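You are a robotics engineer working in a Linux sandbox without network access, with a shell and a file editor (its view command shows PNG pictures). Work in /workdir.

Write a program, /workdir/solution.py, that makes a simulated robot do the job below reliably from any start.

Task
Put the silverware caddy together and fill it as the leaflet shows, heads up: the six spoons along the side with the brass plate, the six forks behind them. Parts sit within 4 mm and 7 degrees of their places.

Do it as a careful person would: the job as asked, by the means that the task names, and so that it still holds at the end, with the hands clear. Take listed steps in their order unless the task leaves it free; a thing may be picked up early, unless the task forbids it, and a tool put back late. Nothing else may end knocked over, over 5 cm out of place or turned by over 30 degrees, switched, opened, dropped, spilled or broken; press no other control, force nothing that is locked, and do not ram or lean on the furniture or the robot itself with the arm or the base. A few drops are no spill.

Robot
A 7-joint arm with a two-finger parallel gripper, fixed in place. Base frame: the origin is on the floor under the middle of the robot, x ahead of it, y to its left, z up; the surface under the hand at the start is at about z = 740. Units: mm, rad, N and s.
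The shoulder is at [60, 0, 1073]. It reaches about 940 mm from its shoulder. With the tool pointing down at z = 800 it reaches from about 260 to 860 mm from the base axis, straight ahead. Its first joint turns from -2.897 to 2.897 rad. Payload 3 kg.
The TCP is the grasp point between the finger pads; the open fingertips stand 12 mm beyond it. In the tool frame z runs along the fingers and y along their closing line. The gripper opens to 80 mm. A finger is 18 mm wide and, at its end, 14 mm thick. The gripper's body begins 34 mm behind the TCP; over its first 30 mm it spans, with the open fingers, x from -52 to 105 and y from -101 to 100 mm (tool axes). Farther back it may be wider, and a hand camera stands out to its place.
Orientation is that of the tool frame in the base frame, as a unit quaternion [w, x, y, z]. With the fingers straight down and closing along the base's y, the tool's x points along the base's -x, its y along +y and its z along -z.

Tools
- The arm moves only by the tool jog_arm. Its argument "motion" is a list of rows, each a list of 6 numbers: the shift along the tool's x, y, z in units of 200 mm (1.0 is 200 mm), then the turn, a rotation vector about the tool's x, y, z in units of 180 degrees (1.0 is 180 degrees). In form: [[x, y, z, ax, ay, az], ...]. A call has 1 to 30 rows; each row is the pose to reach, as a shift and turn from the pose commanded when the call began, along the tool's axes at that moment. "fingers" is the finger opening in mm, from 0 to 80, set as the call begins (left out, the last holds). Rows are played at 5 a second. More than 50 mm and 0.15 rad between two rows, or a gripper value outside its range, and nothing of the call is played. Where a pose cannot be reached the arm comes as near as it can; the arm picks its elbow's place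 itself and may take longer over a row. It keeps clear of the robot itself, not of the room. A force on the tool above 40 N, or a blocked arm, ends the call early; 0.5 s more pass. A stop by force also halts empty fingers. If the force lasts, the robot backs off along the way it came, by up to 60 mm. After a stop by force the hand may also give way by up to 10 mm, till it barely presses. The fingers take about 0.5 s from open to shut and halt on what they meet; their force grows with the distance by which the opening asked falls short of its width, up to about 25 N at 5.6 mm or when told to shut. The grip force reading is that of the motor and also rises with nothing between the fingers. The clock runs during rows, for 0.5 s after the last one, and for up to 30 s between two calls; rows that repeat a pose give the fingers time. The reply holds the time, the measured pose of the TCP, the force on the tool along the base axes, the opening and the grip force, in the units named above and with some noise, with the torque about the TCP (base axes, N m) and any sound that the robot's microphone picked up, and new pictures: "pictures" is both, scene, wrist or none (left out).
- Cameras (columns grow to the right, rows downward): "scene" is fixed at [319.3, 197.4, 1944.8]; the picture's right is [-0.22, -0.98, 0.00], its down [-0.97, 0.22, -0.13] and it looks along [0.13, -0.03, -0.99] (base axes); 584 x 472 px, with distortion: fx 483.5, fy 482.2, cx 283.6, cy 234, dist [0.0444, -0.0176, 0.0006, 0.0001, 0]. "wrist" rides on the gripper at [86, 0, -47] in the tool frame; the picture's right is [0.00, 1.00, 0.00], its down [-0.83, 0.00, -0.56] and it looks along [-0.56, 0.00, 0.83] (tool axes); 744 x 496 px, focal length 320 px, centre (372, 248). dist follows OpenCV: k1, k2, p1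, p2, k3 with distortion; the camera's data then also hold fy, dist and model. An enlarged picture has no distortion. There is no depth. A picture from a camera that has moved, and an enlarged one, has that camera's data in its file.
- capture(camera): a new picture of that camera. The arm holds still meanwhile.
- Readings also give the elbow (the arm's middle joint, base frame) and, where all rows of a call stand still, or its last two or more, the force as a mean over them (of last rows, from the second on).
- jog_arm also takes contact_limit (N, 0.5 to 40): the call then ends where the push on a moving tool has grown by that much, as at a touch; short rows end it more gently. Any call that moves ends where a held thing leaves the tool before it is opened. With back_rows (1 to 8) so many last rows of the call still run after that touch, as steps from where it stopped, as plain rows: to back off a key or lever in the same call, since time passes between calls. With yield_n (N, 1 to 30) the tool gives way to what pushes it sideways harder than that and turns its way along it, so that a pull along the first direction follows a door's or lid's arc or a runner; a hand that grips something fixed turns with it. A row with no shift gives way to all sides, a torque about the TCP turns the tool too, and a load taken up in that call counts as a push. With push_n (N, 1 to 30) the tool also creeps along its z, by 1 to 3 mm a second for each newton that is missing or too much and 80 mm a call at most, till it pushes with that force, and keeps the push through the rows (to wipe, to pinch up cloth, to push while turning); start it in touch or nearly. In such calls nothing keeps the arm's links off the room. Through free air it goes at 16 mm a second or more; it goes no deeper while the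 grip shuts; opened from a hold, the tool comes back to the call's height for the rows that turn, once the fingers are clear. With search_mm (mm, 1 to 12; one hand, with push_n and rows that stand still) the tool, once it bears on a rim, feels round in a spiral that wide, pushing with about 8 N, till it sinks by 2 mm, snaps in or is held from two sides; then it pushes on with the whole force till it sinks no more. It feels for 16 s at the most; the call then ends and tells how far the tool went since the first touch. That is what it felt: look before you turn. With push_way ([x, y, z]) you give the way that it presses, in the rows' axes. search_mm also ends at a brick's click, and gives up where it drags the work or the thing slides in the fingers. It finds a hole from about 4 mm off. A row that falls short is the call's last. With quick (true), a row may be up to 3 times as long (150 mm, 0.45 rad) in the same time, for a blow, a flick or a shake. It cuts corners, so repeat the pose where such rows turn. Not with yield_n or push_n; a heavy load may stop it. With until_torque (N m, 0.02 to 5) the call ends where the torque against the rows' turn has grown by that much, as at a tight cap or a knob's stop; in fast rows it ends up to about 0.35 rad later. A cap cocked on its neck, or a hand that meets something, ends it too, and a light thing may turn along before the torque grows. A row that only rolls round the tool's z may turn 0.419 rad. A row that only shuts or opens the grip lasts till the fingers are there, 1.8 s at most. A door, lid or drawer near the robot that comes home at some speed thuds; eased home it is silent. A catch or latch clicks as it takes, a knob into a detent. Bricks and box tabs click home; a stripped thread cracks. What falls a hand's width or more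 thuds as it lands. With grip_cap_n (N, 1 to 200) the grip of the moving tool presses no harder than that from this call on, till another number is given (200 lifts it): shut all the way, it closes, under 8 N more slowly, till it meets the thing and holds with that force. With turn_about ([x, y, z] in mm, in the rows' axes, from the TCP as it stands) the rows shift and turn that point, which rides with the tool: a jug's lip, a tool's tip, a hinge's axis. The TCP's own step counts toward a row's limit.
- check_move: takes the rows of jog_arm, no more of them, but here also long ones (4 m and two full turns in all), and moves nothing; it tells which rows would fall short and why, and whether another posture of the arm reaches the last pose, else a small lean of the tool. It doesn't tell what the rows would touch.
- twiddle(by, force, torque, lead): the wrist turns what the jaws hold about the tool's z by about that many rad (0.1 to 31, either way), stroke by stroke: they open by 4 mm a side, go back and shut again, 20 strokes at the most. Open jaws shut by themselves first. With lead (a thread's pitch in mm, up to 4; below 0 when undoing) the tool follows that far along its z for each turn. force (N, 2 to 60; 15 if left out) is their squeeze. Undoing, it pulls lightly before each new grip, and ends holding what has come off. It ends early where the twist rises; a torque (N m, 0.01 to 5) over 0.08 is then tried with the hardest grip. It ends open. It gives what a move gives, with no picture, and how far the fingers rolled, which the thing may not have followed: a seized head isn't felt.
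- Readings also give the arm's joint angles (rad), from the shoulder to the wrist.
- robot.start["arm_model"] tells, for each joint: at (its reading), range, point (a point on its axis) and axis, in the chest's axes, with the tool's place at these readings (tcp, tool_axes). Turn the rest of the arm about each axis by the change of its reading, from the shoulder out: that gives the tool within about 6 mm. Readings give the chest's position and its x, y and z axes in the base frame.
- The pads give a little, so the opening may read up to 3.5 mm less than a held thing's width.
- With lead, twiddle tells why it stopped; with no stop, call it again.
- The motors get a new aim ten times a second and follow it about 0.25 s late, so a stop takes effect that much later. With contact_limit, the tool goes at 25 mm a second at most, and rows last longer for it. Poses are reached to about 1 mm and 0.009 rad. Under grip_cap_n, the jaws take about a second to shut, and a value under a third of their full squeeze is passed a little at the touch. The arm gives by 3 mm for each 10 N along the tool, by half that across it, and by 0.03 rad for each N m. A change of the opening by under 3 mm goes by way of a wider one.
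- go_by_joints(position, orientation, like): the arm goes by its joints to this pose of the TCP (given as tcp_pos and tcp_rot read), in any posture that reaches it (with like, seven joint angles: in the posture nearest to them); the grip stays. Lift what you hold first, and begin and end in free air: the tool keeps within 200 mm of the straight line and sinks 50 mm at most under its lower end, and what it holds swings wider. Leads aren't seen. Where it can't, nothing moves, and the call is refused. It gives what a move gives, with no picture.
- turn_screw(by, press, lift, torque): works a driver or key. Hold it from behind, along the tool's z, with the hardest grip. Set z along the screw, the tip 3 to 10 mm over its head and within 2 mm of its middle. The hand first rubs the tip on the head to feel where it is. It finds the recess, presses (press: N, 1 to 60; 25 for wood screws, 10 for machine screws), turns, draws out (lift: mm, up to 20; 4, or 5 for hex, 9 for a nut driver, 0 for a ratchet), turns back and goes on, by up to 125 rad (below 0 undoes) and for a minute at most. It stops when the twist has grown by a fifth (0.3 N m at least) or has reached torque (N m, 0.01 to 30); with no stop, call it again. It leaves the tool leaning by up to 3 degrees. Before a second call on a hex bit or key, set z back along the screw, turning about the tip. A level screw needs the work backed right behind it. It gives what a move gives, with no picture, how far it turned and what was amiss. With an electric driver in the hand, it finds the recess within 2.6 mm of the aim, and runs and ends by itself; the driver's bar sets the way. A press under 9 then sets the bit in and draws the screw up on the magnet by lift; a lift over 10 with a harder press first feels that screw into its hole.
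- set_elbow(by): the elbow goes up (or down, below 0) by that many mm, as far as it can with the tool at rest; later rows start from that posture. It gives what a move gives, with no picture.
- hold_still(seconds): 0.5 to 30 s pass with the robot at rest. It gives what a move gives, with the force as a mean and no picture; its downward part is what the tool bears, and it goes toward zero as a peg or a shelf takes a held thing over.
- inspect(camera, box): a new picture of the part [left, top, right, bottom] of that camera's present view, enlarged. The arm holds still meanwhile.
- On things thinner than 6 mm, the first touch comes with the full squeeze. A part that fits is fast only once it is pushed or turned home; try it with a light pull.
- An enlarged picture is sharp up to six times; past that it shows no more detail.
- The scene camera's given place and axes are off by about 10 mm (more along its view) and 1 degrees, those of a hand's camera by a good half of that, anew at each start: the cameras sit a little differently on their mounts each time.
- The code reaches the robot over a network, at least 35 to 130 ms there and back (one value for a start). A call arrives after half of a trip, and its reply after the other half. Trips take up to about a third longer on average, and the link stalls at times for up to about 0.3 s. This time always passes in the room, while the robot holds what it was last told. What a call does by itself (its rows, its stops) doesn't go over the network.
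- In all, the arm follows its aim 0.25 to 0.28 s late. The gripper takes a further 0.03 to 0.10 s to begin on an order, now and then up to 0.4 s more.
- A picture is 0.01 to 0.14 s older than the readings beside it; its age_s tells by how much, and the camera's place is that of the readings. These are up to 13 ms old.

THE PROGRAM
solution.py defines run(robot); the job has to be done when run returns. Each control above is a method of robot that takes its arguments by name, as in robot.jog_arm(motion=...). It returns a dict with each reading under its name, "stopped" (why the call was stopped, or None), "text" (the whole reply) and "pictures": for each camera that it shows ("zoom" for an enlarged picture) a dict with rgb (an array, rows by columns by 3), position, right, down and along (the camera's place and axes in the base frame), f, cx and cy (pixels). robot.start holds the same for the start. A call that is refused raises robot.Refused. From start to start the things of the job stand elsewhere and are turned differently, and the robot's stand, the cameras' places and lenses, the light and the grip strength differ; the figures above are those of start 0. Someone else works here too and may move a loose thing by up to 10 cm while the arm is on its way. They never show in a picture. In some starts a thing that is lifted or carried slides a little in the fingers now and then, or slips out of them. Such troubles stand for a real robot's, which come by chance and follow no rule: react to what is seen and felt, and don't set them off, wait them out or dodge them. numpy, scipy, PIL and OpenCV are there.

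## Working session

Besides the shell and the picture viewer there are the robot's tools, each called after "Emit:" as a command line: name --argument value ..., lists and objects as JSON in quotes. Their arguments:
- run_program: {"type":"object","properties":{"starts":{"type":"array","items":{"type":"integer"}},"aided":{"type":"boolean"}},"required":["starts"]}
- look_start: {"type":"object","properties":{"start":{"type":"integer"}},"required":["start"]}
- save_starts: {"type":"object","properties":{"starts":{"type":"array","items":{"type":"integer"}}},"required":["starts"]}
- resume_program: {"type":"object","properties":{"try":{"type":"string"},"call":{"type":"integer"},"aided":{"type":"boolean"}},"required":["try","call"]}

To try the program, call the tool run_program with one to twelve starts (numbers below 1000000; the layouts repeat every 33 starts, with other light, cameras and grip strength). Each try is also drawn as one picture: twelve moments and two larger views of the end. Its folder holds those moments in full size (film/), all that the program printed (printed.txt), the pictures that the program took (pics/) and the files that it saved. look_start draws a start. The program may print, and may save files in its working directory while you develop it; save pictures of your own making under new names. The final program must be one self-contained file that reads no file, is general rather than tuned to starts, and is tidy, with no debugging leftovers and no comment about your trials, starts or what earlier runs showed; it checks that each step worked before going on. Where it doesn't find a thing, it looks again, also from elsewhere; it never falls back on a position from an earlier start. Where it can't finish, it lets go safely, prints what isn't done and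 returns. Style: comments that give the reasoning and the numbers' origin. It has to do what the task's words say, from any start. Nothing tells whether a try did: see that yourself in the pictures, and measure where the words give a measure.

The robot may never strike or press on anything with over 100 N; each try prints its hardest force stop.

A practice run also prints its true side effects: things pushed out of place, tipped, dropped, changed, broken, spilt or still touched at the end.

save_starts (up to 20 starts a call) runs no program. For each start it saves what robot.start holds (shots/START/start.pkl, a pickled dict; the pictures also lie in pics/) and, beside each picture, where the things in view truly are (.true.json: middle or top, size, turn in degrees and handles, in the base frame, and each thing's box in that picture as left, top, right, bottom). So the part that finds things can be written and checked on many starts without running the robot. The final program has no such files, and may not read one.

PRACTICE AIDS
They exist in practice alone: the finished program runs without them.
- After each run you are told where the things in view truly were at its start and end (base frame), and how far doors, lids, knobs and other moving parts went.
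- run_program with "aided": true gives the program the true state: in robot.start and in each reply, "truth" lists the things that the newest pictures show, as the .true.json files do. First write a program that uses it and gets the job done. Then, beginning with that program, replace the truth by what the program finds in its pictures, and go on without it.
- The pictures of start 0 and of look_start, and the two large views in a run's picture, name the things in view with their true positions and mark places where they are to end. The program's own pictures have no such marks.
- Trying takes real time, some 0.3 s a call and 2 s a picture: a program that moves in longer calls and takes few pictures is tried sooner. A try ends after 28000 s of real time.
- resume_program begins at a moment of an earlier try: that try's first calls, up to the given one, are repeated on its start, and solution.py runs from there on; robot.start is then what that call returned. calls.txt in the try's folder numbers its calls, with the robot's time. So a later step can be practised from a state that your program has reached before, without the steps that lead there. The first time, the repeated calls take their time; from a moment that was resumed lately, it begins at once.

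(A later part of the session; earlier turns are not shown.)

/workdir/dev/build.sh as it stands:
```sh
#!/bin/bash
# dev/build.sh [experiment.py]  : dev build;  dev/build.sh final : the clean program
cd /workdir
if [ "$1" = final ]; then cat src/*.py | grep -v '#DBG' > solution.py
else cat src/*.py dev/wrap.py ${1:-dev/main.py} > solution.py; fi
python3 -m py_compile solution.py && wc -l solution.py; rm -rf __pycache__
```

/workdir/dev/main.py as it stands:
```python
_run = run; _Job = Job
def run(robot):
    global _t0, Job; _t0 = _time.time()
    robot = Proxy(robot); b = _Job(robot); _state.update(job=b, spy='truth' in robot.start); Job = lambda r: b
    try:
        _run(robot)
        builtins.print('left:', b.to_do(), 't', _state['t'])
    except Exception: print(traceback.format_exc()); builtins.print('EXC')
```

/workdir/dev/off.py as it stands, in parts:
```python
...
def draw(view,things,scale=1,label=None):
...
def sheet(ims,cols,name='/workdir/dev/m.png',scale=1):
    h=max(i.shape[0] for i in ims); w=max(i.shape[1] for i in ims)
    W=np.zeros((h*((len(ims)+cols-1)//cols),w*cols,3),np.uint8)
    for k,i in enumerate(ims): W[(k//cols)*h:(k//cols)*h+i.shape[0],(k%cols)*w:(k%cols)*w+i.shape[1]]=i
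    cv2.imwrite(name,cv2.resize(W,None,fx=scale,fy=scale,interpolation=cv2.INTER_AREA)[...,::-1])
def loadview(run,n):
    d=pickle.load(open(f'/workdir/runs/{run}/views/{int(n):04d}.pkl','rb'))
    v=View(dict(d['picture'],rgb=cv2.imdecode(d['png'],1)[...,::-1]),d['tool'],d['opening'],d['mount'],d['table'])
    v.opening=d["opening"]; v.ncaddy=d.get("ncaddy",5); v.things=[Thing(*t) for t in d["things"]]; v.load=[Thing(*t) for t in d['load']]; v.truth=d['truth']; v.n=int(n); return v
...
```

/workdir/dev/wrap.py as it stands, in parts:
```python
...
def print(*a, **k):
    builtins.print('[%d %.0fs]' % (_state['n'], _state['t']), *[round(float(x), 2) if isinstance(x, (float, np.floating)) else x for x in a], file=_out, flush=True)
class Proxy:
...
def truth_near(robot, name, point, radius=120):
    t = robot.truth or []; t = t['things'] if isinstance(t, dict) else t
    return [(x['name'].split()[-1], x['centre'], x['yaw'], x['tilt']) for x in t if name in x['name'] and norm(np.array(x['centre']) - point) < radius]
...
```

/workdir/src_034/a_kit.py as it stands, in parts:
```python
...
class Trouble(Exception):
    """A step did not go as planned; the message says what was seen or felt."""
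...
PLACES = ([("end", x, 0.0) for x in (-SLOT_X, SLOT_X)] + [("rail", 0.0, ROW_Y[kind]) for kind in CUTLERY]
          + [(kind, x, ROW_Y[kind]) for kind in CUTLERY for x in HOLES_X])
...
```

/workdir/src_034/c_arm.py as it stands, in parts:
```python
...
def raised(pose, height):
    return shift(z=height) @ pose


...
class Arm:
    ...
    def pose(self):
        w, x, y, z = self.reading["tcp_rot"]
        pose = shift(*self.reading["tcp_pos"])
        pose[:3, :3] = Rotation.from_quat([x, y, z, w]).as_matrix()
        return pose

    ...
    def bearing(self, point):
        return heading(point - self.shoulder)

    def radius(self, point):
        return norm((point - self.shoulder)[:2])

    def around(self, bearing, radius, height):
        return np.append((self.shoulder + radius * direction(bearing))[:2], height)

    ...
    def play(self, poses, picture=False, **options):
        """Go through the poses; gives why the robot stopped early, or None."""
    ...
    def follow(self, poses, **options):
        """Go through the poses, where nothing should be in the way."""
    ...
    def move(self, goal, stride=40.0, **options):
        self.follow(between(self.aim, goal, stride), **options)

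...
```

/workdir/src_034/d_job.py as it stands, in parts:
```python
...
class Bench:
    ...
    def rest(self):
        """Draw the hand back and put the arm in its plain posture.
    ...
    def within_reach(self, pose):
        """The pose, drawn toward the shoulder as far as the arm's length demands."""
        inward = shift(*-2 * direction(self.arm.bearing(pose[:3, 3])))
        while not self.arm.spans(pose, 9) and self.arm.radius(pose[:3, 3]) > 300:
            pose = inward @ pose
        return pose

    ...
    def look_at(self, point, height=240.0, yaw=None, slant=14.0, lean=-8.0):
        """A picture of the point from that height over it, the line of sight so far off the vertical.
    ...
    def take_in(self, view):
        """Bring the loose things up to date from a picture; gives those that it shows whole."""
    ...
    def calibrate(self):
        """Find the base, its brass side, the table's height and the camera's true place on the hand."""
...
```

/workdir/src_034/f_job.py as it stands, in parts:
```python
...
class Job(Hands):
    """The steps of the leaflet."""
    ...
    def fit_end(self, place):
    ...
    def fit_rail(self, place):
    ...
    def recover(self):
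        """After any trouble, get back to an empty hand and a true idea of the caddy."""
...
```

```bash
cd /workdir; cat > dev/x6.py <<'EOF'
import random
def arm_drop(j, kinds, rng):
    """test only: lets go of the next held part of these kinds somewhere on its way"""
    a = j.arm; follow = a.follow
    def f(poses, **o):
        if j.held and kinds and j.held.kind == kinds[0] and o.get('picture') and len(poses) > 6:
            kinds.pop(0); k = rng.randrange(1, len(poses)); follow(poses[:k]); print('DROP', j.held.kind, k, len(poses), (a.pose @ j.held.pose)[:3, 3])
            a.play(poses[k:k + 3], fingers=a.opening + 8); a.play([a.aim] * 3, fingers=0.0)
            raise Trouble('the move was stopped in row 1: the held thing left the tool')
        return follow(poses, **o)
    a.follow = f
def run(robot):
    robot = Proxy(robot); j = Job(robot); a = j.arm; rng = random.Random()
    try:
        j.calibrate(); arm_drop(j, ['end', 'end'], rng)
        t = a.around(a.bearing(j.base.middle), a.radius(j.base.middle) - 140, 790)
        j.take_in(j.look_at(t, 300.0, None, 35, 12))
        for place in PLACES[:2]:
            try: j.fit_end(place)
            except Trouble as e: print(e)
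            p = a.pose[:3, 3].copy(); p[2] = 760; j.held = None; keep = list(j.loose)
            for turned in (0, 45, -45): j.look_at(p, 300.0, a.bearing(p) + turned, 20, -3)
            print('REST', truth_near(robot, 'end', p, 400))
    except Exception: print(traceback.format_exc())
EOF
dev/build.sh dev/x6.py
```

```text
1938 solution.py
```

Emit:
run_program --starts '[165,166,168,169,170,171,172,173,174,175]' --aided true

```text
start 165: the program ran to its end; ended at 104 s after 36 calls; force stops 0; side effects: none; picture: runs/036_start165/film.png
truly, at the start (base frame, mm): slate caddy base middle [610.0, 129.0, 753.0], turned -89.0 degrees; pine tree end middle [462.0, 240.0, 813.0], turned -109.0 degrees; pine tree end middle [461.0, 51.0, 813.0], turned -100.0 degrees; caddy rail middle [597.0, 332.0, 746.0], turned 0.0 degrees; caddy rail middle [576.0, -80.0, 746.0], turned 2.0 degrees; bistro fork middle [539.0, 383.0, 747.0], turned -91.0 degrees; bistro fork middle [541.0, 435.0, 747.0], turned -88.0 degrees; bistro fork middle [547.0, 478.0, 747.0], turned -90.0 degrees; bistro fork middle [535.0, 521.0, 747.0], turned -92.0 degrees; bistro fork middle [526.0, 570.0, 747.0], turned -89.0 degrees; bistro fork middle [662.0, 651.0, 747.0], turned -84.0 degrees; bistro spoon middle [532.0, -150.0, 747.0], turned -92.0 degrees; bistro spoon middle [538.0, -193.0, 747.0], turned -88.0 degrees; bistro spoon middle [544.0, -242.0, 747.0], turned -90.0 degrees; bistro spoon middle [526.0, -291.0, 747.0], turned -90.0 degrees; bistro spoon middle [538.0, -334.0, 747.0], turned -88.0 degrees
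truly, at the end (base frame, mm): slate caddy base middle [610.0, 129.0, 753.0], turned -89.0 degrees; pine tree end middle [556.0, 216.0, 777.0], turned -126.0 degrees; pine tree end middle [605.0, -75.0, 763.0], turned -164.0 degrees; caddy rail middle [597.0, 332.0, 746.0], turned 0.0 degrees; caddy rail middle [576.0, -80.0, 746.0], turned 2.0 degrees; bistro fork middle [539.0, 383.0, 747.0], turned -91.0 degrees; bistro fork middle [541.0, 435.0, 747.0], turned -88.0 degrees; bistro fork middle [547.0, 478.0, 747.0], turned -90.0 degrees; bistro fork middle [535.0, 521.0, 747.0], turned -92.0 degrees; bistro fork middle [526.0, 570.0, 747.0], turned -89.0 degrees; bistro fork middle [662.0, 651.0, 747.0], turned -84.0 degrees; bistro spoon middle [532.0, -150.0, 747.0], turned -92.0 degrees; bistro spoon middle [538.0, -193.0, 747.0], turned -88.0 degrees; bistro spoon middle [544.0, -242.0, 747.0], turned -90.0 degrees; bistro spoon middle [526.0, -291.0, 747.0], turned -90.0 degrees; bistro spoon middle [538.0, -334.0, 747.0], turned -88.0 degrees

start 166: the program ran to its end; ended at 119 s after 38 calls; force stops 0; side effects: none; picture: runs/036_start166/film.png
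truly, at the start (base frame, mm): slate caddy base middle [483.0, 418.0, 753.0], turned -45.0 degrees; pine tree end middle [307.0, 408.0, 813.0], turned -50.0 degrees; pine tree end middle [395.0, 299.0, 813.0], turned -28.0 degrees; caddy rail middle [295.0, 544.0, 746.0], turned 45.0 degrees; caddy rail middle [593.0, 251.0, 746.0], turned 45.0 degrees; bistro fork middle [227.0, 557.0, 747.0], turned -47.0 degrees; bistro fork middle [182.0, 582.0, 747.0], turned -45.0 degrees; bistro fork middle [155.0, 619.0, 747.0], turned -45.0 degrees; bistro fork middle [116.0, 640.0, 747.0], turned -46.0 degrees; bistro fork middle [85.0, 680.0, 747.0], turned -43.0 degrees; bistro fork middle [41.0, 758.0, 747.0], turned -41.0 degrees; bistro spoon middle [614.0, 201.0, 747.0], turned -45.0 degrees; bistro spoon middle [623.0, 138.0, 747.0], turned -43.0 degrees; bistro spoon middle [662.0, 108.0, 747.0], turned -45.0 degrees; bistro spoon middle [688.0, 64.0, 747.0], turned -46.0 degrees; bistro spoon middle [723.0, 39.0, 747.0], turned -43.0 degrees
truly, at the end (base frame, mm): slate caddy base middle [483.0, 418.0, 753.0], turned -45.0 degrees; pine tree end middle [282.0, 438.0, 767.0], turned -77.0 degrees; pine tree end middle [458.0, 371.0, 779.0], turned -30.0 degrees; caddy rail middle [295.0, 544.0, 746.0], turned 45.0 degrees; caddy rail middle [593.0, 251.0, 746.0], turned 45.0 degrees; bistro fork middle [227.0, 557.0, 747.0], turned -47.0 degrees; bistro fork middle [182.0, 582.0, 747.0], turned -45.0 degrees; bistro fork middle [155.0, 619.0, 747.0], turned -45.0 degrees; bistro fork middle [116.0, 640.0, 747.0], turned -46.0 degrees; bistro fork middle [85.0, 680.0, 747.0], turned -43.0 degrees; bistro fork middle [41.0, 758.0, 747.0], turned -41.0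 degrees; bistro spoon middle [614.0, 201.0, 747.0], turned -45.0 degrees; bistro spoon middle [623.0, 138.0, 747.0], turned -43.0 degrees; bistro spoon middle [662.0, 108.0, 747.0], turned -45.0 degrees; bistro spoon middle [688.0, 64.0, 747.0], turned -46.0 degrees; bistro spoon middle [723.0, 39.0, 747.0], turned -43.0 degrees

start 168: the program ran to its end; ended at 119 s after 39 calls; force stops 0; side effects: none; picture: runs/036_start168/film.png
truly, at the start (base frame, mm): slate caddy base middle [486.0, 501.0, 753.0], turned -43.0 degrees; pine tree end middle [313.0, 489.0, 813.0], turned -17.0 degrees; pine tree end middle [470.0, 346.0, 813.0], turned -35.0 degrees; caddy rail middle [308.0, 630.0, 746.0], turned 45.0 degrees; caddy rail middle [602.0, 326.0, 746.0], turned 44.0 degrees; bistro fork middle [236.0, 625.0, 747.0], turned -44.0 degrees; bistro fork middle [181.0, 655.0, 747.0], turned -43.0 degrees; bistro fork middle [155.0, 689.0, 747.0], turned -45.0 degrees; bistro fork middle [116.0, 711.0, 747.0], turned -46.0 degrees; bistro fork middle [115.0, 774.0, 747.0], turned -45.0 degrees; bistro fork middle [26.0, 807.0, 747.0], turned -26.0 degrees; bistro spoon middle [589.0, 235.0, 747.0], turned -46.0 degrees; bistro spoon middle [623.0, 209.0, 747.0], turned -43.0 degrees; bistro spoon middle [662.0, 179.0, 747.0], turned -45.0 degrees; bistro spoon middle [688.0, 135.0, 747.0], turned -46.0 degrees; bistro spoon middle [723.0, 110.0, 747.0], turned -43.0 degrees
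truly, at the end (base frame, mm): slate caddy base middle [486.0, 501.0, 753.0], turned -43.0 degrees; pine tree end middle [350.0, 552.0, 834.0], turned -82.0 degrees; pine tree end middle [448.0, 273.0, 759.0], turned -10.0 degrees; caddy rail middle [308.0, 630.0, 746.0], turned 45.0 degrees; caddy rail middle [602.0, 326.0, 746.0], turned 44.0 degrees; bistro fork middle [236.0, 625.0, 747.0], turned -44.0 degrees; bistro fork middle [181.0, 655.0, 747.0], turned -43.0 degrees; bistro fork middle [155.0, 689.0, 747.0], turned -45.0 degrees; bistro fork middle [116.0, 711.0, 747.0], turned -46.0 degrees; bistro fork middle [115.0, 774.0, 747.0], turned -45.0 degrees; bistro fork middle [26.0, 807.0, 747.0], turned -26.0 degrees; bistro spoon middle [589.0, 235.0, 747.0], turned -46.0 degrees; bistro spoon middle [623.0, 209.0, 747.0], turned -43.0 degrees; bistro spoon middle [662.0, 179.0, 747.0], turned -45.0 degrees; bistro spoon middle [688.0, 135.0, 747.0], turned -46.0 degrees; bistro spoon middle [723.0, 110.0, 747.0], turned -43.0 degrees

start 169: the program ran to its end; ended at 111 s after 38 calls; force stops 0; side effects: none; picture: runs/036_start169/film.png
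truly, at the start (base frame, mm): slate caddy base middle [532.0, 483.0, 753.0], turned -45.0 degrees; pine tree end middle [323.0, 457.0, 813.0], turned -58.0 degrees; pine tree end middle [487.0, 289.0, 813.0], turned -52.0 degrees; caddy rail middle [329.0, 586.0, 746.0], turned 45.0 degrees; caddy rail middle [635.0, 307.0, 746.0], turned 46.0 degrees; bistro fork middle [246.0, 585.0, 747.0], turned -43.0 degrees; bistro fork middle [216.0, 620.0, 747.0], turned -43.0 degrees; bistro fork middle [190.0, 654.0, 747.0], turned -45.0 degrees; bistro fork middle [152.0, 676.0, 747.0], turned -47.0 degrees; bistro fork middle [104.0, 692.0, 747.0], turned -43.0 degrees; bistro fork middle [118.0, 811.0, 747.0], turned -47.0 degrees; bistro spoon middle [619.0, 207.0, 747.0], turned -40.0 degrees; bistro spoon middle [658.0, 174.0, 747.0], turned -43.0 degrees; bistro spoon middle [697.0, 143.0, 747.0], turned -45.0 degrees; bistro spoon middle [724.0, 100.0, 747.0], turned -47.0 degrees; bistro spoon middle [758.0, 74.0, 747.0], turned -43.0 degrees
truly, at the end (base frame, mm): slate caddy base middle [532.0, 483.0, 753.0], turned -45.0 degrees; pine tree end middle [302.0, 514.0, 765.0], turned -63.0 degrees; pine tree end middle [486.0, 289.0, 813.0], turned -53.0 degrees; caddy rail middle [329.0, 587.0, 746.0], turned 45.0 degrees; caddy rail middle [635.0, 307.0, 746.0], turned 46.0 degrees; bistro fork middle [246.0, 585.0, 747.0], turned -43.0 degrees; bistro fork middle [216.0, 620.0, 747.0], turned -43.0 degrees; bistro fork middle [190.0, 654.0, 747.0], turned -45.0 degrees; bistro fork middle [152.0, 676.0, 747.0], turned -47.0 degrees; bistro fork middle [104.0, 692.0, 747.0], turned -43.0 degrees; bistro fork middle [118.0, 811.0, 747.0], turned -47.0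 degrees; bistro spoon middle [619.0, 207.0, 747.0], turned -40.0 degrees; bistro spoon middle [658.0, 174.0, 747.0], turned -43.0 degrees; bistro spoon middle [697.0, 143.0, 747.0], turned -45.0 degrees; bistro spoon middle [724.0, 100.0, 747.0], turned -47.0 degrees; bistro spoon middle [758.0, 74.0, 747.0], turned -43.0 degrees

start 170: the program ran to its end; ended at 118 s after 38 calls; force stops 0; side effects: none; picture: runs/036_start170/film.png
truly, at the start (base frame, mm): slate caddy base middle [553.0, 515.0, 753.0], turned -51.0 degrees; pine tree end middle [393.0, 492.0, 813.0], turned -46.0 degrees; pine tree end middle [491.0, 366.0, 813.0], turned -75.0 degrees; caddy rail middle [352.0, 620.0, 746.0], turned 45.0 degrees; caddy rail middle [667.0, 320.0, 746.0], turned 46.0 degrees; bistro fork middle [286.0, 631.0, 747.0], turned -45.0 degrees; bistro fork middle [251.0, 655.0, 747.0], turned -43.0 degrees; bistro fork middle [225.0, 689.0, 747.0], turned -45.0 degrees; bistro fork middle [173.0, 702.0, 747.0], turned -44.0 degrees; bistro fork middle [156.0, 751.0, 747.0], turned -43.0 degrees; bistro fork middle [102.0, 792.0, 747.0], turned -50.0 degrees; bistro spoon middle [659.0, 235.0, 747.0], turned -46.0 degrees; bistro spoon middle [694.0, 209.0, 747.0], turned -43.0 degrees; bistro spoon middle [733.0, 179.0, 747.0], turned -45.0 degrees; bistro spoon middle [759.0, 135.0, 747.0], turned -46.0 degrees; bistro spoon middle [793.0, 110.0, 747.0], turned -43.0 degrees
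truly, at the end (base frame, mm): slate caddy base middle [553.0, 515.0, 753.0], turned -51.0 degrees; pine tree end middle [460.0, 629.0, 818.0], turned -141.0 degrees; pine tree end middle [664.0, 354.0, 766.0], turned -119.0 degrees; caddy rail middle [352.0, 620.0, 746.0], turned 45.0 degrees; caddy rail middle [667.0, 320.0, 746.0], turned 46.0 degrees; bistro fork middle [286.0, 631.0, 747.0], turned -45.0 degrees; bistro fork middle [251.0, 655.0, 747.0], turned -43.0 degrees; bistro fork middle [225.0, 689.0, 747.0], turned -45.0 degrees; bistro fork middle [173.0, 702.0, 747.0], turned -44.0 degrees; bistro fork middle [156.0, 751.0, 747.0], turned -43.0 degrees; bistro fork middle [102.0, 792.0, 747.0], turned -50.0 degrees; bistro spoon middle [659.0, 235.0, 747.0], turned -46.0 degrees; bistro spoon middle [694.0, 209.0, 747.0], turned -43.0 degrees; bistro spoon middle [733.0, 179.0, 747.0], turned -45.0 degrees; bistro spoon middle [759.0, 135.0, 747.0], turned -46.0 degrees; bistro spoon middle [793.0, 110.0, 747.0], turned -43.0 degrees

start 171: the program ran to its end; ended at 104 s after 36 calls; force stops 0; side effects: none; picture: runs/036_start171/film.png
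truly, at the start (base frame, mm): slate caddy base middle [416.0, 521.0, 753.0], turned -16.0 degrees; pine tree end middle [248.0, 413.0, 813.0], turned -19.0 degrees; pine tree end middle [346.0, 324.0, 813.0], turned -36.0 degrees; caddy rail middle [223.0, 622.0, 746.0], turned 45.0 degrees; caddy rail middle [521.0, 316.0, 746.0], turned 44.0 degrees; bistro fork middle [162.0, 624.0, 747.0], turned -45.0 degrees; bistro fork middle [124.0, 659.0, 747.0], turned -41.0 degrees; bistro fork middle [72.0, 678.0, 747.0], turned -45.0 degrees; bistro fork middle [45.0, 711.0, 747.0], turned -46.0 degrees; bistro fork middle [14.0, 751.0, 747.0], turned -43.0 degrees; bistro fork middle [18.0, 836.0, 747.0], turned -54.0 degrees; bistro spoon middle [518.0, 235.0, 747.0], turned -46.0 degrees; bistro spoon middle [552.0, 209.0, 747.0], turned -43.0 degrees; bistro spoon middle [591.0, 179.0, 747.0], turned -45.0 degrees; bistro spoon middle [618.0, 135.0, 747.0], turned -46.0 degrees; bistro spoon middle [652.0, 109.0, 747.0], turned -43.0 degrees
truly, at the end (base frame, mm): slate caddy base middle [416.0, 521.0, 753.0], turned -16.0 degrees; pine tree end middle [251.0, 602.0, 768.0], turned 24.0 degrees; pine tree end middle [441.0, 413.0, 763.0], turned -49.0 degrees; caddy rail middle [223.0, 622.0, 746.0], turned 45.0 degrees; caddy rail middle [521.0, 316.0, 746.0], turned 44.0 degrees; bistro fork middle [162.0, 624.0, 747.0], turned -45.0 degrees; bistro fork middle [124.0, 659.0, 747.0], turned -41.0 degrees; bistro fork middle [72.0, 678.0, 747.0], turned -45.0 degrees; bistro fork middle [45.0, 711.0, 747.0], turned -46.0 degrees; bistro fork middle [14.0, 751.0, 747.0], turned -43.0 degrees; bistro fork middle [18.0, 836.0, 747.0], turned -54.0 degrees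; bistro spoon middle [518.0, 235.0, 747.0], turned -46.0 degrees; bistro spoon middle [552.0, 209.0, 747.0], turned -43.0 degrees; bistro spoon middle [591.0, 179.0, 747.0], turned -45.0 degrees; bistro spoon middle [618.0, 135.0, 747.0], turned -46.0 degrees; bistro spoon middle [652.0, 109.0, 747.0], turned -43.0 degrees

start 172: the program ran to its end; ended at 107 s after 38 calls; force stops 0; side effects: none; picture: runs/036_start172/film.png
truly, at the start (base frame, mm): slate caddy base middle [533.0, 499.0, 753.0], turned -43.0 degrees; pine tree end middle [363.0, 477.0, 813.0], turned -60.0 degrees; pine tree end middle [501.0, 316.0, 813.0], turned -58.0 degrees; caddy rail middle [358.0, 624.0, 746.0], turned 44.0 degrees; caddy rail middle [668.0, 333.0, 746.0], turned 44.0 degrees; bistro fork middle [282.0, 616.0, 747.0], turned -47.0 degrees; bistro fork middle [251.0, 655.0, 747.0], turned -43.0 degrees; bistro fork middle [226.0, 689.0, 747.0], turned -45.0 degrees; bistro fork middle [187.0, 711.0, 747.0], turned -47.0 degrees; bistro fork middle [156.0, 751.0, 747.0], turned -43.0 degrees; bistro fork middle [114.0, 822.0, 747.0], turned -29.0 degrees; bistro spoon middle [659.0, 235.0, 747.0], turned -47.0 degrees; bistro spoon middle [694.0, 209.0, 747.0], turned -43.0 degrees; bistro spoon middle [733.0, 178.0, 747.0], turned -45.0 degrees; bistro spoon middle [759.0, 135.0, 747.0], turned -47.0 degrees; bistro spoon middle [793.0, 109.0, 747.0], turned -43.0 degrees
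truly, at the end (base frame, mm): slate caddy base middle [533.0, 499.0, 753.0], turned -43.0 degrees; pine tree end middle [399.0, 550.0, 834.0], turned -104.0 degrees; pine tree end middle [502.0, 316.0, 813.0], turned -58.0 degrees; caddy rail middle [358.0, 624.0, 746.0], turned 44.0 degrees; caddy rail middle [668.0, 333.0, 746.0], turned 44.0 degrees; bistro fork middle [282.0, 616.0, 747.0], turned -47.0 degrees; bistro fork middle [251.0, 655.0, 747.0], turned -43.0 degrees; bistro fork middle [226.0, 689.0, 747.0], turned -45.0 degrees; bistro fork middle [187.0, 711.0, 747.0], turned -47.0 degrees; bistro fork middle [156.0, 751.0, 747.0], turned -43.0 degrees; bistro fork middle [114.0, 822.0, 747.0], turned -29.0 degrees; bistro spoon middle [659.0, 235.0, 747.0], turned -47.0 degrees; bistro spoon middle [694.0, 209.0, 747.0], turned -43.0 degrees; bistro spoon middle [733.0, 178.0, 747.0], turned -45.0 degrees; bistro spoon middle [759.0, 135.0, 747.0], turned -47.0 degrees; bistro spoon middle [793.0, 109.0, 747.0], turned -43.0 degrees

start 173: the program ran to its end; ended at 109 s after 37 calls; force stops 0; side effects: none; picture: runs/036_start173/film.png
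truly, at the start (base frame, mm): slate caddy base middle [538.0, 498.0, 753.0], turned -46.0 degrees; pine tree end middle [363.0, 421.0, 813.0], turned -40.0 degrees; pine tree end middle [514.0, 328.0, 813.0], turned -51.0 degrees; caddy rail middle [361.0, 611.0, 746.0], turned 48.0 degrees; caddy rail middle [664.0, 322.0, 746.0], turned 45.0 degrees; bistro fork middle [275.0, 607.0, 747.0], turned -50.0 degrees; bistro fork middle [251.0, 655.0, 747.0], turned -43.0 degrees; bistro fork middle [225.0, 689.0, 747.0], turned -45.0 degrees; bistro fork middle [187.0, 711.0, 747.0], turned -46.0 degrees; bistro fork middle [177.0, 770.0, 747.0], turned -46.0 degrees; bistro fork middle [91.0, 813.0, 747.0], turned -58.0 degrees; bistro spoon middle [651.0, 238.0, 747.0], turned -46.0 degrees; bistro spoon middle [690.0, 205.0, 747.0], turned -44.0 degrees; bistro spoon middle [733.0, 179.0, 747.0], turned -45.0 degrees; bistro spoon middle [759.0, 135.0, 747.0], turned -46.0 degrees; bistro spoon middle [793.0, 110.0, 747.0], turned -43.0 degrees
truly, at the end (base frame, mm): slate caddy base middle [538.0, 498.0, 753.0], turned -46.0 degrees; pine tree end middle [425.0, 482.0, 771.0], turned -49.0 degrees; pine tree end middle [621.0, 356.0, 772.0], turned -76.0 degrees; caddy rail middle [361.0, 611.0, 746.0], turned 48.0 degrees; caddy rail middle [664.0, 322.0, 746.0], turned 45.0 degrees; bistro fork middle [275.0, 607.0, 747.0], turned -50.0 degrees; bistro fork middle [251.0, 655.0, 747.0], turned -43.0 degrees; bistro fork middle [225.0, 689.0, 747.0], turned -45.0 degrees; bistro fork middle [187.0, 711.0, 747.0], turned -46.0 degrees; bistro fork middle [177.0, 770.0, 747.0], turned -46.0 degrees; bistro fork middle [91.0, 813.0, 747.0], turned -58.0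 degrees; bistro spoon middle [651.0, 238.0, 747.0], turned -46.0 degrees; bistro spoon middle [690.0, 205.0, 747.0], turned -44.0 degrees; bistro spoon middle [733.0, 179.0, 747.0], turned -45.0 degrees; bistro spoon middle [759.0, 135.0, 747.0], turned -46.0 degrees; bistro spoon middle [793.0, 110.0, 747.0], turned -43.0 degrees

start 174: the program ran to its end; ended at 109 s after 39 calls; force stops 0; side effects: none; picture: runs/036_start174/film.png
truly, at the start (base frame, mm): slate caddy base middle [441.0, 484.0, 753.0], turned -51.0 degrees; pine tree end middle [267.0, 453.0, 813.0], turned -69.0 degrees; pine tree end middle [391.0, 292.0, 813.0], turned -10.0 degrees; caddy rail middle [258.0, 586.0, 746.0], turned 45.0 degrees; caddy rail middle [556.0, 293.0, 746.0], turned 49.0 degrees; bistro fork middle [179.0, 579.0, 747.0], turned -43.0 degrees; bistro fork middle [147.0, 623.0, 747.0], turned -44.0 degrees; bistro fork middle [120.0, 654.0, 747.0], turned -45.0 degrees; bistro fork middle [66.0, 662.0, 747.0], turned -47.0 degrees; bistro fork middle [50.0, 715.0, 747.0], turned -43.0 degrees; bistro fork middle [65.0, 824.0, 747.0], turned -40.0 degrees; bistro spoon middle [553.0, 199.0, 747.0], turned -47.0 degrees; bistro spoon middle [587.0, 174.0, 747.0], turned -43.0 degrees; bistro spoon middle [627.0, 143.0, 747.0], turned -45.0 degrees; bistro spoon middle [653.0, 100.0, 747.0], turned -47.0 degrees; bistro spoon middle [687.0, 74.0, 747.0], turned -43.0 degrees
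truly, at the end (base frame, mm): slate caddy base middle [441.0, 484.0, 753.0], turned -51.0 degrees; pine tree end middle [296.0, 506.0, 816.0], turned -92.0 degrees; pine tree end middle [514.0, 360.0, 834.0], turned 34.0 degrees; caddy rail middle [258.0, 586.0, 746.0], turned 45.0 degrees; caddy rail middle [556.0, 293.0, 746.0], turned 49.0 degrees; bistro fork middle [179.0, 579.0, 747.0], turned -43.0 degrees; bistro fork middle [147.0, 623.0, 747.0], turned -44.0 degrees; bistro fork middle [120.0, 654.0, 747.0], turned -45.0 degrees; bistro fork middle [66.0, 662.0, 747.0], turned -47.0 degrees; bistro fork middle [50.0, 715.0, 747.0], turned -43.0 degrees; bistro fork middle [65.0, 824.0, 747.0], turned -40.0 degrees; bistro spoon middle [553.0, 199.0, 747.0], turned -47.0 degrees; bistro spoon middle [587.0, 174.0, 747.0], turned -43.0 degrees; bistro spoon middle [627.0, 143.0, 747.0], turned -45.0 degrees; bistro spoon middle [653.0, 100.0, 747.0], turned -47.0 degrees; bistro spoon middle [687.0, 74.0, 747.0], turned -43.0 degrees

start 175: the program ran to its end; ended at 115 s after 39 calls; force stops 0; side effects: none; picture: runs/036_start175/film.png
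truly, at the start (base frame, mm): slate caddy base middle [464.0, 563.0, 753.0], turned -53.0 degrees; pine tree end middle [271.0, 523.0, 813.0], turned -54.0 degrees; pine tree end middle [325.0, 381.0, 813.0], turned -12.0 degrees; caddy rail middle [222.0, 622.0, 746.0], turned 46.0 degrees; caddy rail middle [519.0, 313.0, 746.0], turned 46.0 degrees; bistro fork middle [133.0, 614.0, 747.0], turned -47.0 degrees; bistro fork middle [110.0, 655.0, 747.0], turned -43.0 degrees; bistro fork middle [84.0, 689.0, 747.0], turned -45.0 degrees; bistro fork middle [45.0, 711.0, 747.0], turned -46.0 degrees; bistro fork middle [14.0, 751.0, 747.0], turned -43.0 degrees; bistro fork middle [1.0, 842.0, 747.0], turned -57.0 degrees; bistro spoon middle [518.0, 235.0, 747.0], turned -46.0 degrees; bistro spoon middle [552.0, 209.0, 747.0], turned -43.0 degrees; bistro spoon middle [591.0, 179.0, 747.0], turned -45.0 degrees; bistro spoon middle [618.0, 135.0, 747.0], turned -46.0 degrees; bistro spoon middle [652.0, 109.0, 747.0], turned -43.0 degrees
truly, at the end (base frame, mm): slate caddy base middle [464.0, 563.0, 753.0], turned -53.0 degrees; pine tree end middle [348.0, 643.0, 834.0], turned -120.0 degrees; pine tree end middle [462.0, 462.0, 772.0], turned -68.0 degrees; caddy rail middle [519.0, 313.0, 746.0], turned 46.0 degrees; bistro fork middle [133.0, 614.0, 747.0], turned -47.0 degrees; bistro fork middle [110.0, 655.0, 747.0], turned -43.0 degrees; bistro fork middle [84.0, 689.0, 747.0], turned -45.0 degrees; bistro fork middle [45.0, 711.0, 747.0], turned -46.0 degrees; bistro fork middle [14.0, 751.0, 747.0], turned -43.0 degrees; bistro fork middle [1.0, 842.0, 747.0], turned -57.0 degrees; bistro spoon middle [518.0, 235.0, 747.0], turned -46.0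 degrees; bistro spoon middle [552.0, 209.0, 747.0], turned -43.0 degrees; bistro spoon middle [591.0, 179.0, 747.0], turned -45.0 degrees; bistro spoon middle [618.0, 135.0, 747.0], turned -46.0 degrees; bistro spoon middle [652.0, 109.0, 747.0], turned -43.0 degrees; bistro spoon middle [717.0, 44.0, 747.0], turned -33.0 degrees
```

```bash
cd /workdir; grep -hE "DROP|REST|Error" runs/036*/out.txt | cut -c1-170; cat > dev/t38.py <<'EOF'
exec(open('/workdir/dev/off.py').read())
import re
ims=[]
for d in sorted(glob.glob('runs/%s_*'%sys.argv[1])):
    for m in re.finditer(r'\[(\d+) \d+s\] REST',open(d+'/out.txt').read()):
        v=loadview(d[5:],int(m[1])-2); ims.append(draw(v,[],label='%s %d'%(d[5:],v.n))[0:400,110:634])
sheet(ims,5,scale=.72)
EOF
python3 dev/t38.py 036
```

```text
[18 60s] DROP end 5 13 [511.57 252.52 804.3 ]
[23 70s] REST [('end', [556.0, 216.0, 777.0], -126.0, 71), ('end', [461.0, 51.0, 813.0], -100.0, 0)]
[31 94s] DROP end 10 14 [584.25   1.43 803.3 ]
[36 104s] REST [('end', [605.0, -75.0, 763.0], -164.0, 103)]
[20 73s] DROP end 5 15 [326.14 440.41 804.1 ]
[25 84s] REST [('end', [282.0, 438.0, 767.0], -77.0, 90), ('end', [395.0, 299.0, 813.0], -28.0, 0)]
[33 107s] DROP end 4 14 [430.72 309.97 804.09]
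[38 119s] REST [('end', [282.0, 438.0, 767.0], -77.0, 90), ('end', [458.0, 371.0, 779.0], -30.0, 62)]
[21 72s] DROP end 10 19 [348.46 550.19 802.9 ]
[26 84s] REST [('end', [350.0, 552.0, 834.0], -82.0, 0), ('end', [470.0, 346.0, 813.0], -35.0, 0)]
[34 106s] DROP end 1 17 [474.54 344.55 804.32]
[39 119s] REST [('end', [350.0, 552.0, 834.0], -82.0, 0), ('end', [448.0, 273.0, 759.0], -10.0, 101)]
[20 66s] DROP end 7 14 [374.33 524.1  803.38]
[25 76s] REST [('end', [302.0, 514.0, 765.0], -63.0, 91), ('end', [487.0, 289.0, 813.0], -52.0, 0)]
[33 98s] DROP end 1 15 [486.72 288.5  804.1 ]
[38 111s] REST [('end', [302.0, 514.0, 765.0], -63.0, 91), ('end', [486.0, 289.0, 813.0], -53.0, 0)]
[21 73s] DROP end 14 16 [460.23 630.06 804.47]
[26 84s] REST [('end', [460.0, 629.0, 818.0], -141.0, 0), ('end', [491.0, 366.0, 813.0], -75.0, 0)]
[33 108s] DROP end 8 13 [592.68 394.89 803.25]
[38 118s] REST [('end', [460.0, 629.0, 818.0], -141.0, 0), ('end', [664.0, 354.0, 766.0], -119.0, 100)]
[19 61s] DROP end 6 15 [260.63 465.45 804.4 ]
[24 72s] REST [('end', [251.0, 602.0, 768.0], 24.0, 100), ('end', [346.0, 324.0, 813.0], -36.0, 0)]
[31 92s] DROP end 3 13 [368.25 342.91 803.6 ]
[36 104s] REST [('end', [251.0, 602.0, 768.0], 24.0, 100), ('end', [441.0, 413.0, 763.0], -49.0, 75)]
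[18 62s] DROP end 8 14 [400.02 550.15 803.1 ]
[23 72s] REST [('end', [399.0, 550.0, 834.0], -104.0, 0), ('end', [501.0, 316.0, 813.0], -58.0, 0)]
[33 95s] DROP end 2 14 [501.78 316.3  804.  ]
[38 107s] REST [('end', [399.0, 550.0, 834.0], -104.0, 0), ('end', [502.0, 316.0, 813.0], -58.0, 0)]
[18 62s] DROP end 3 16 [369.99 435.85 803.01]
[23 74s] REST [('end', [425.0, 482.0, 771.0], -49.0, 87), ('end', [514.0, 328.0, 813.0], -51.0, 0)]
[32 97s] DROP end 6 16 [556.56 349.39 802.42]
[37 109s] REST [('end', [425.0, 482.0, 771.0], -49.0, 87), ('end', [621.0, 356.0, 772.0], -76.0, 90)]
[21 64s] DROP end 5 14 [289.74 497.1  803.66]
[26 75s] REST [('end', [296.0, 506.0, 816.0], -92.0, 3), ('end', [391.0, 292.0, 813.0], -10.0, 0)]
[34 99s] DROP end 8 11 [511.28 357.95 802.25]
[39 109s] REST [('end', [296.0, 506.0, 816.0], -92.0, 3), ('end', [514.0, 360.0, 834.0], 34.0, 0)]
[21 72s] DROP end 11 16 [348.42 643.19 803.6 ]
[26 82s] REST [('end', [348.0, 643.0, 834.0], -120.0, 0), ('end', [325.0, 381.0, 813.0], -12.0, 0)]
[34 104s] DROP end 4 11 [385.62 407.28 800.8 ]
[39 115s] REST [('end', [348.0, 643.0, 834.0], -120.0, 0), ('end', [462.0, 462.0, 772.0], -68.0, 68)]
```

View /workdir/dev/m.png

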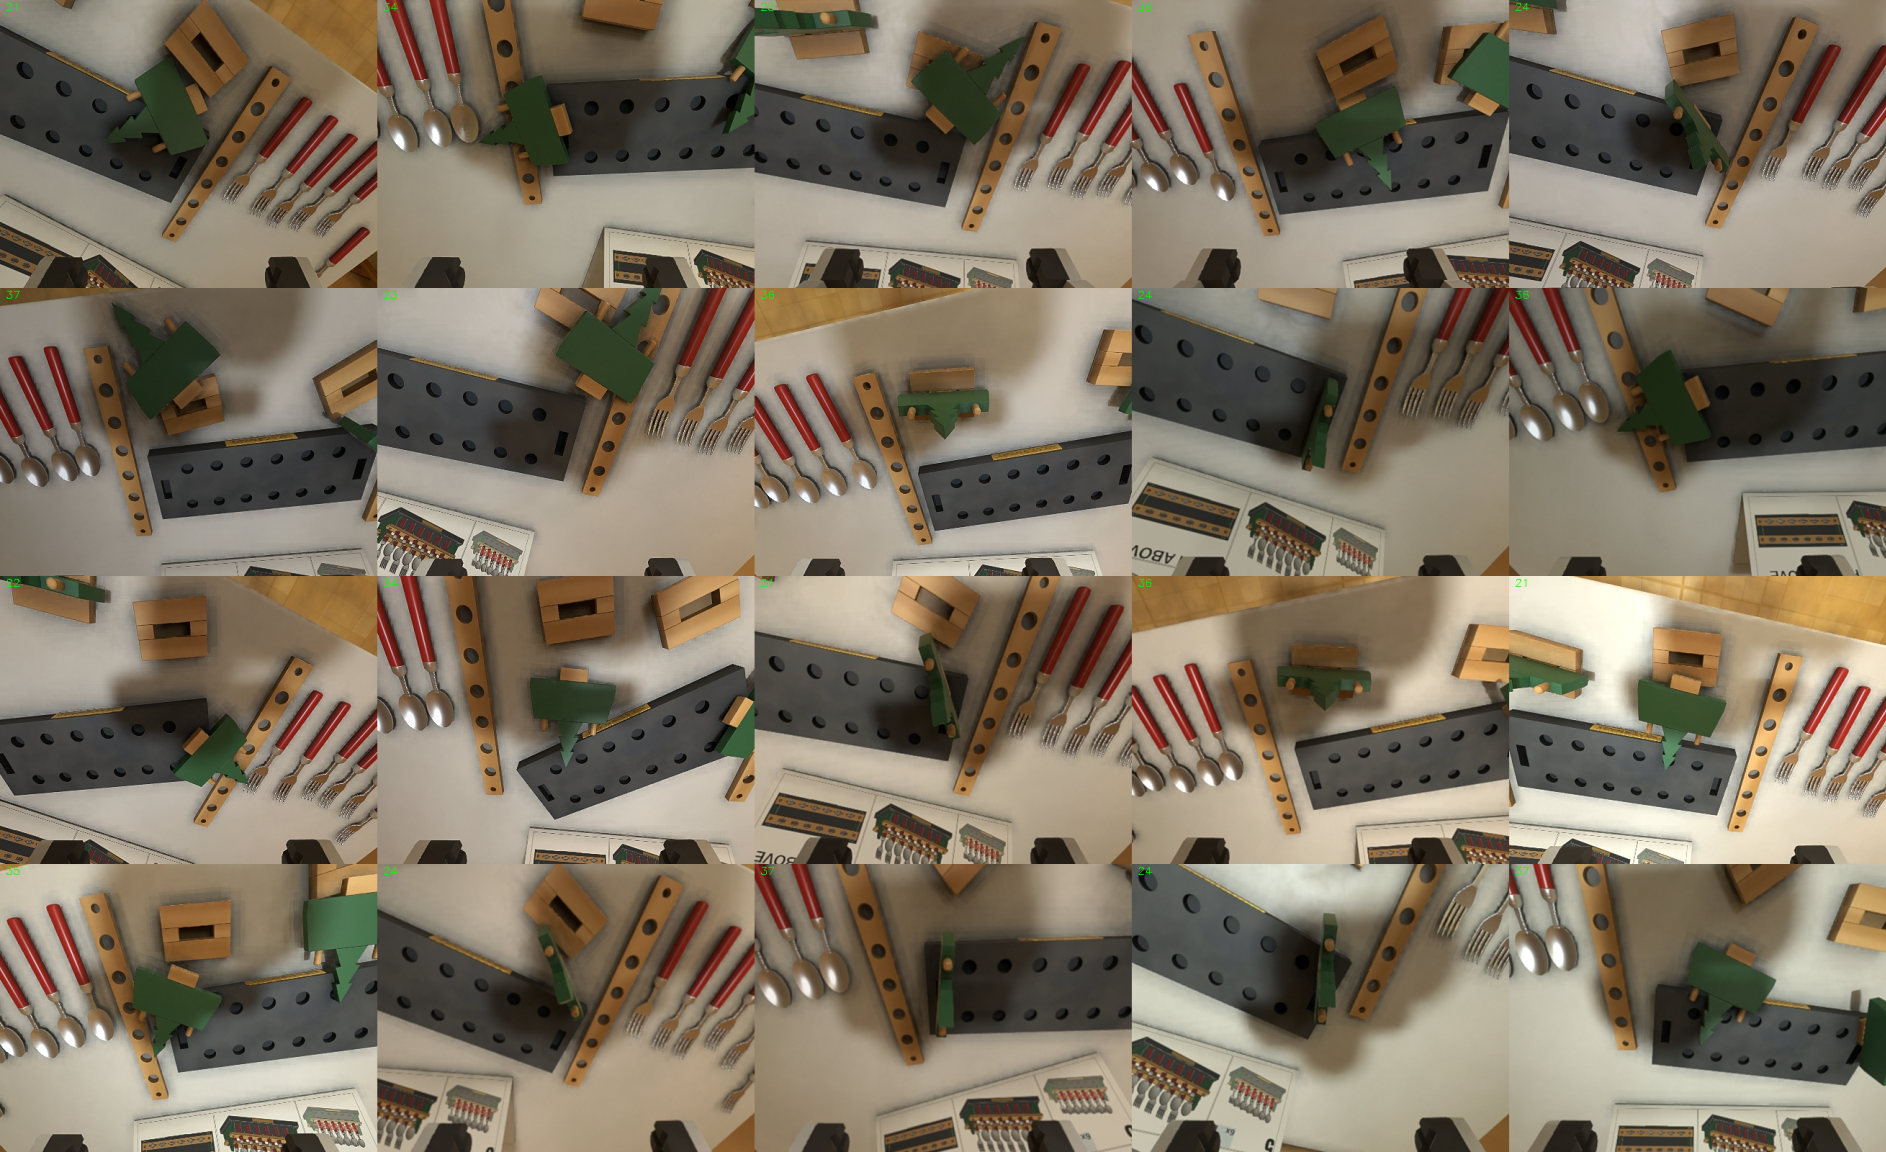

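```bash
cd /workdir; python3 - <<'EOF'
s=open('dev/x6.py').read()
open('dev/drop.py','w').write(s[:s.index('def run')])
open('dev/x7.py','w').write(s[:s.index('def run')]+'''def run(robot):
    robot = Proxy(robot); j = Job(robot); a = j.arm; rng = random.Random()
    try:
        j.calibrate()
        t = a.around(a.bearing(j.base.middle), a.radius(j.base.middle) - 140, 790)
        j.take_in(j.look_at(t, 300.0, None, 35, 12))
        for place in PLACES[:2]:
            for _ in range(2):
                try: j.fit_end(place); break
                except Trouble as e: print(e); j.recover()
        first = rng.random() < .5
        for place in PLACES[2:4]:
            if first or place == PLACES[3]: arm_drop(j, ['rail'], rng)
            try: j.fit_rail(place); continue
            except Trouble as e: print(e)
            if not j.held: continue
            p = (a.pose @ j.held.pose)[:3, 3].copy(); p[2] = 770; j.held = None
            a.move(j.within_reach(raised(a.aim, 60)))
            for turned in (0, 45, -45): j.look_at(p, 340.0, a.bearing(p) + turned, 20, -3)
            print('REST', truth_near(robot, 'rail', p, 400)); j.rest()
    except Exception: print(traceback.format_exc())
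''')
EOF
dev/build.sh dev/x7.py
```

```text
1946 solution.py
```

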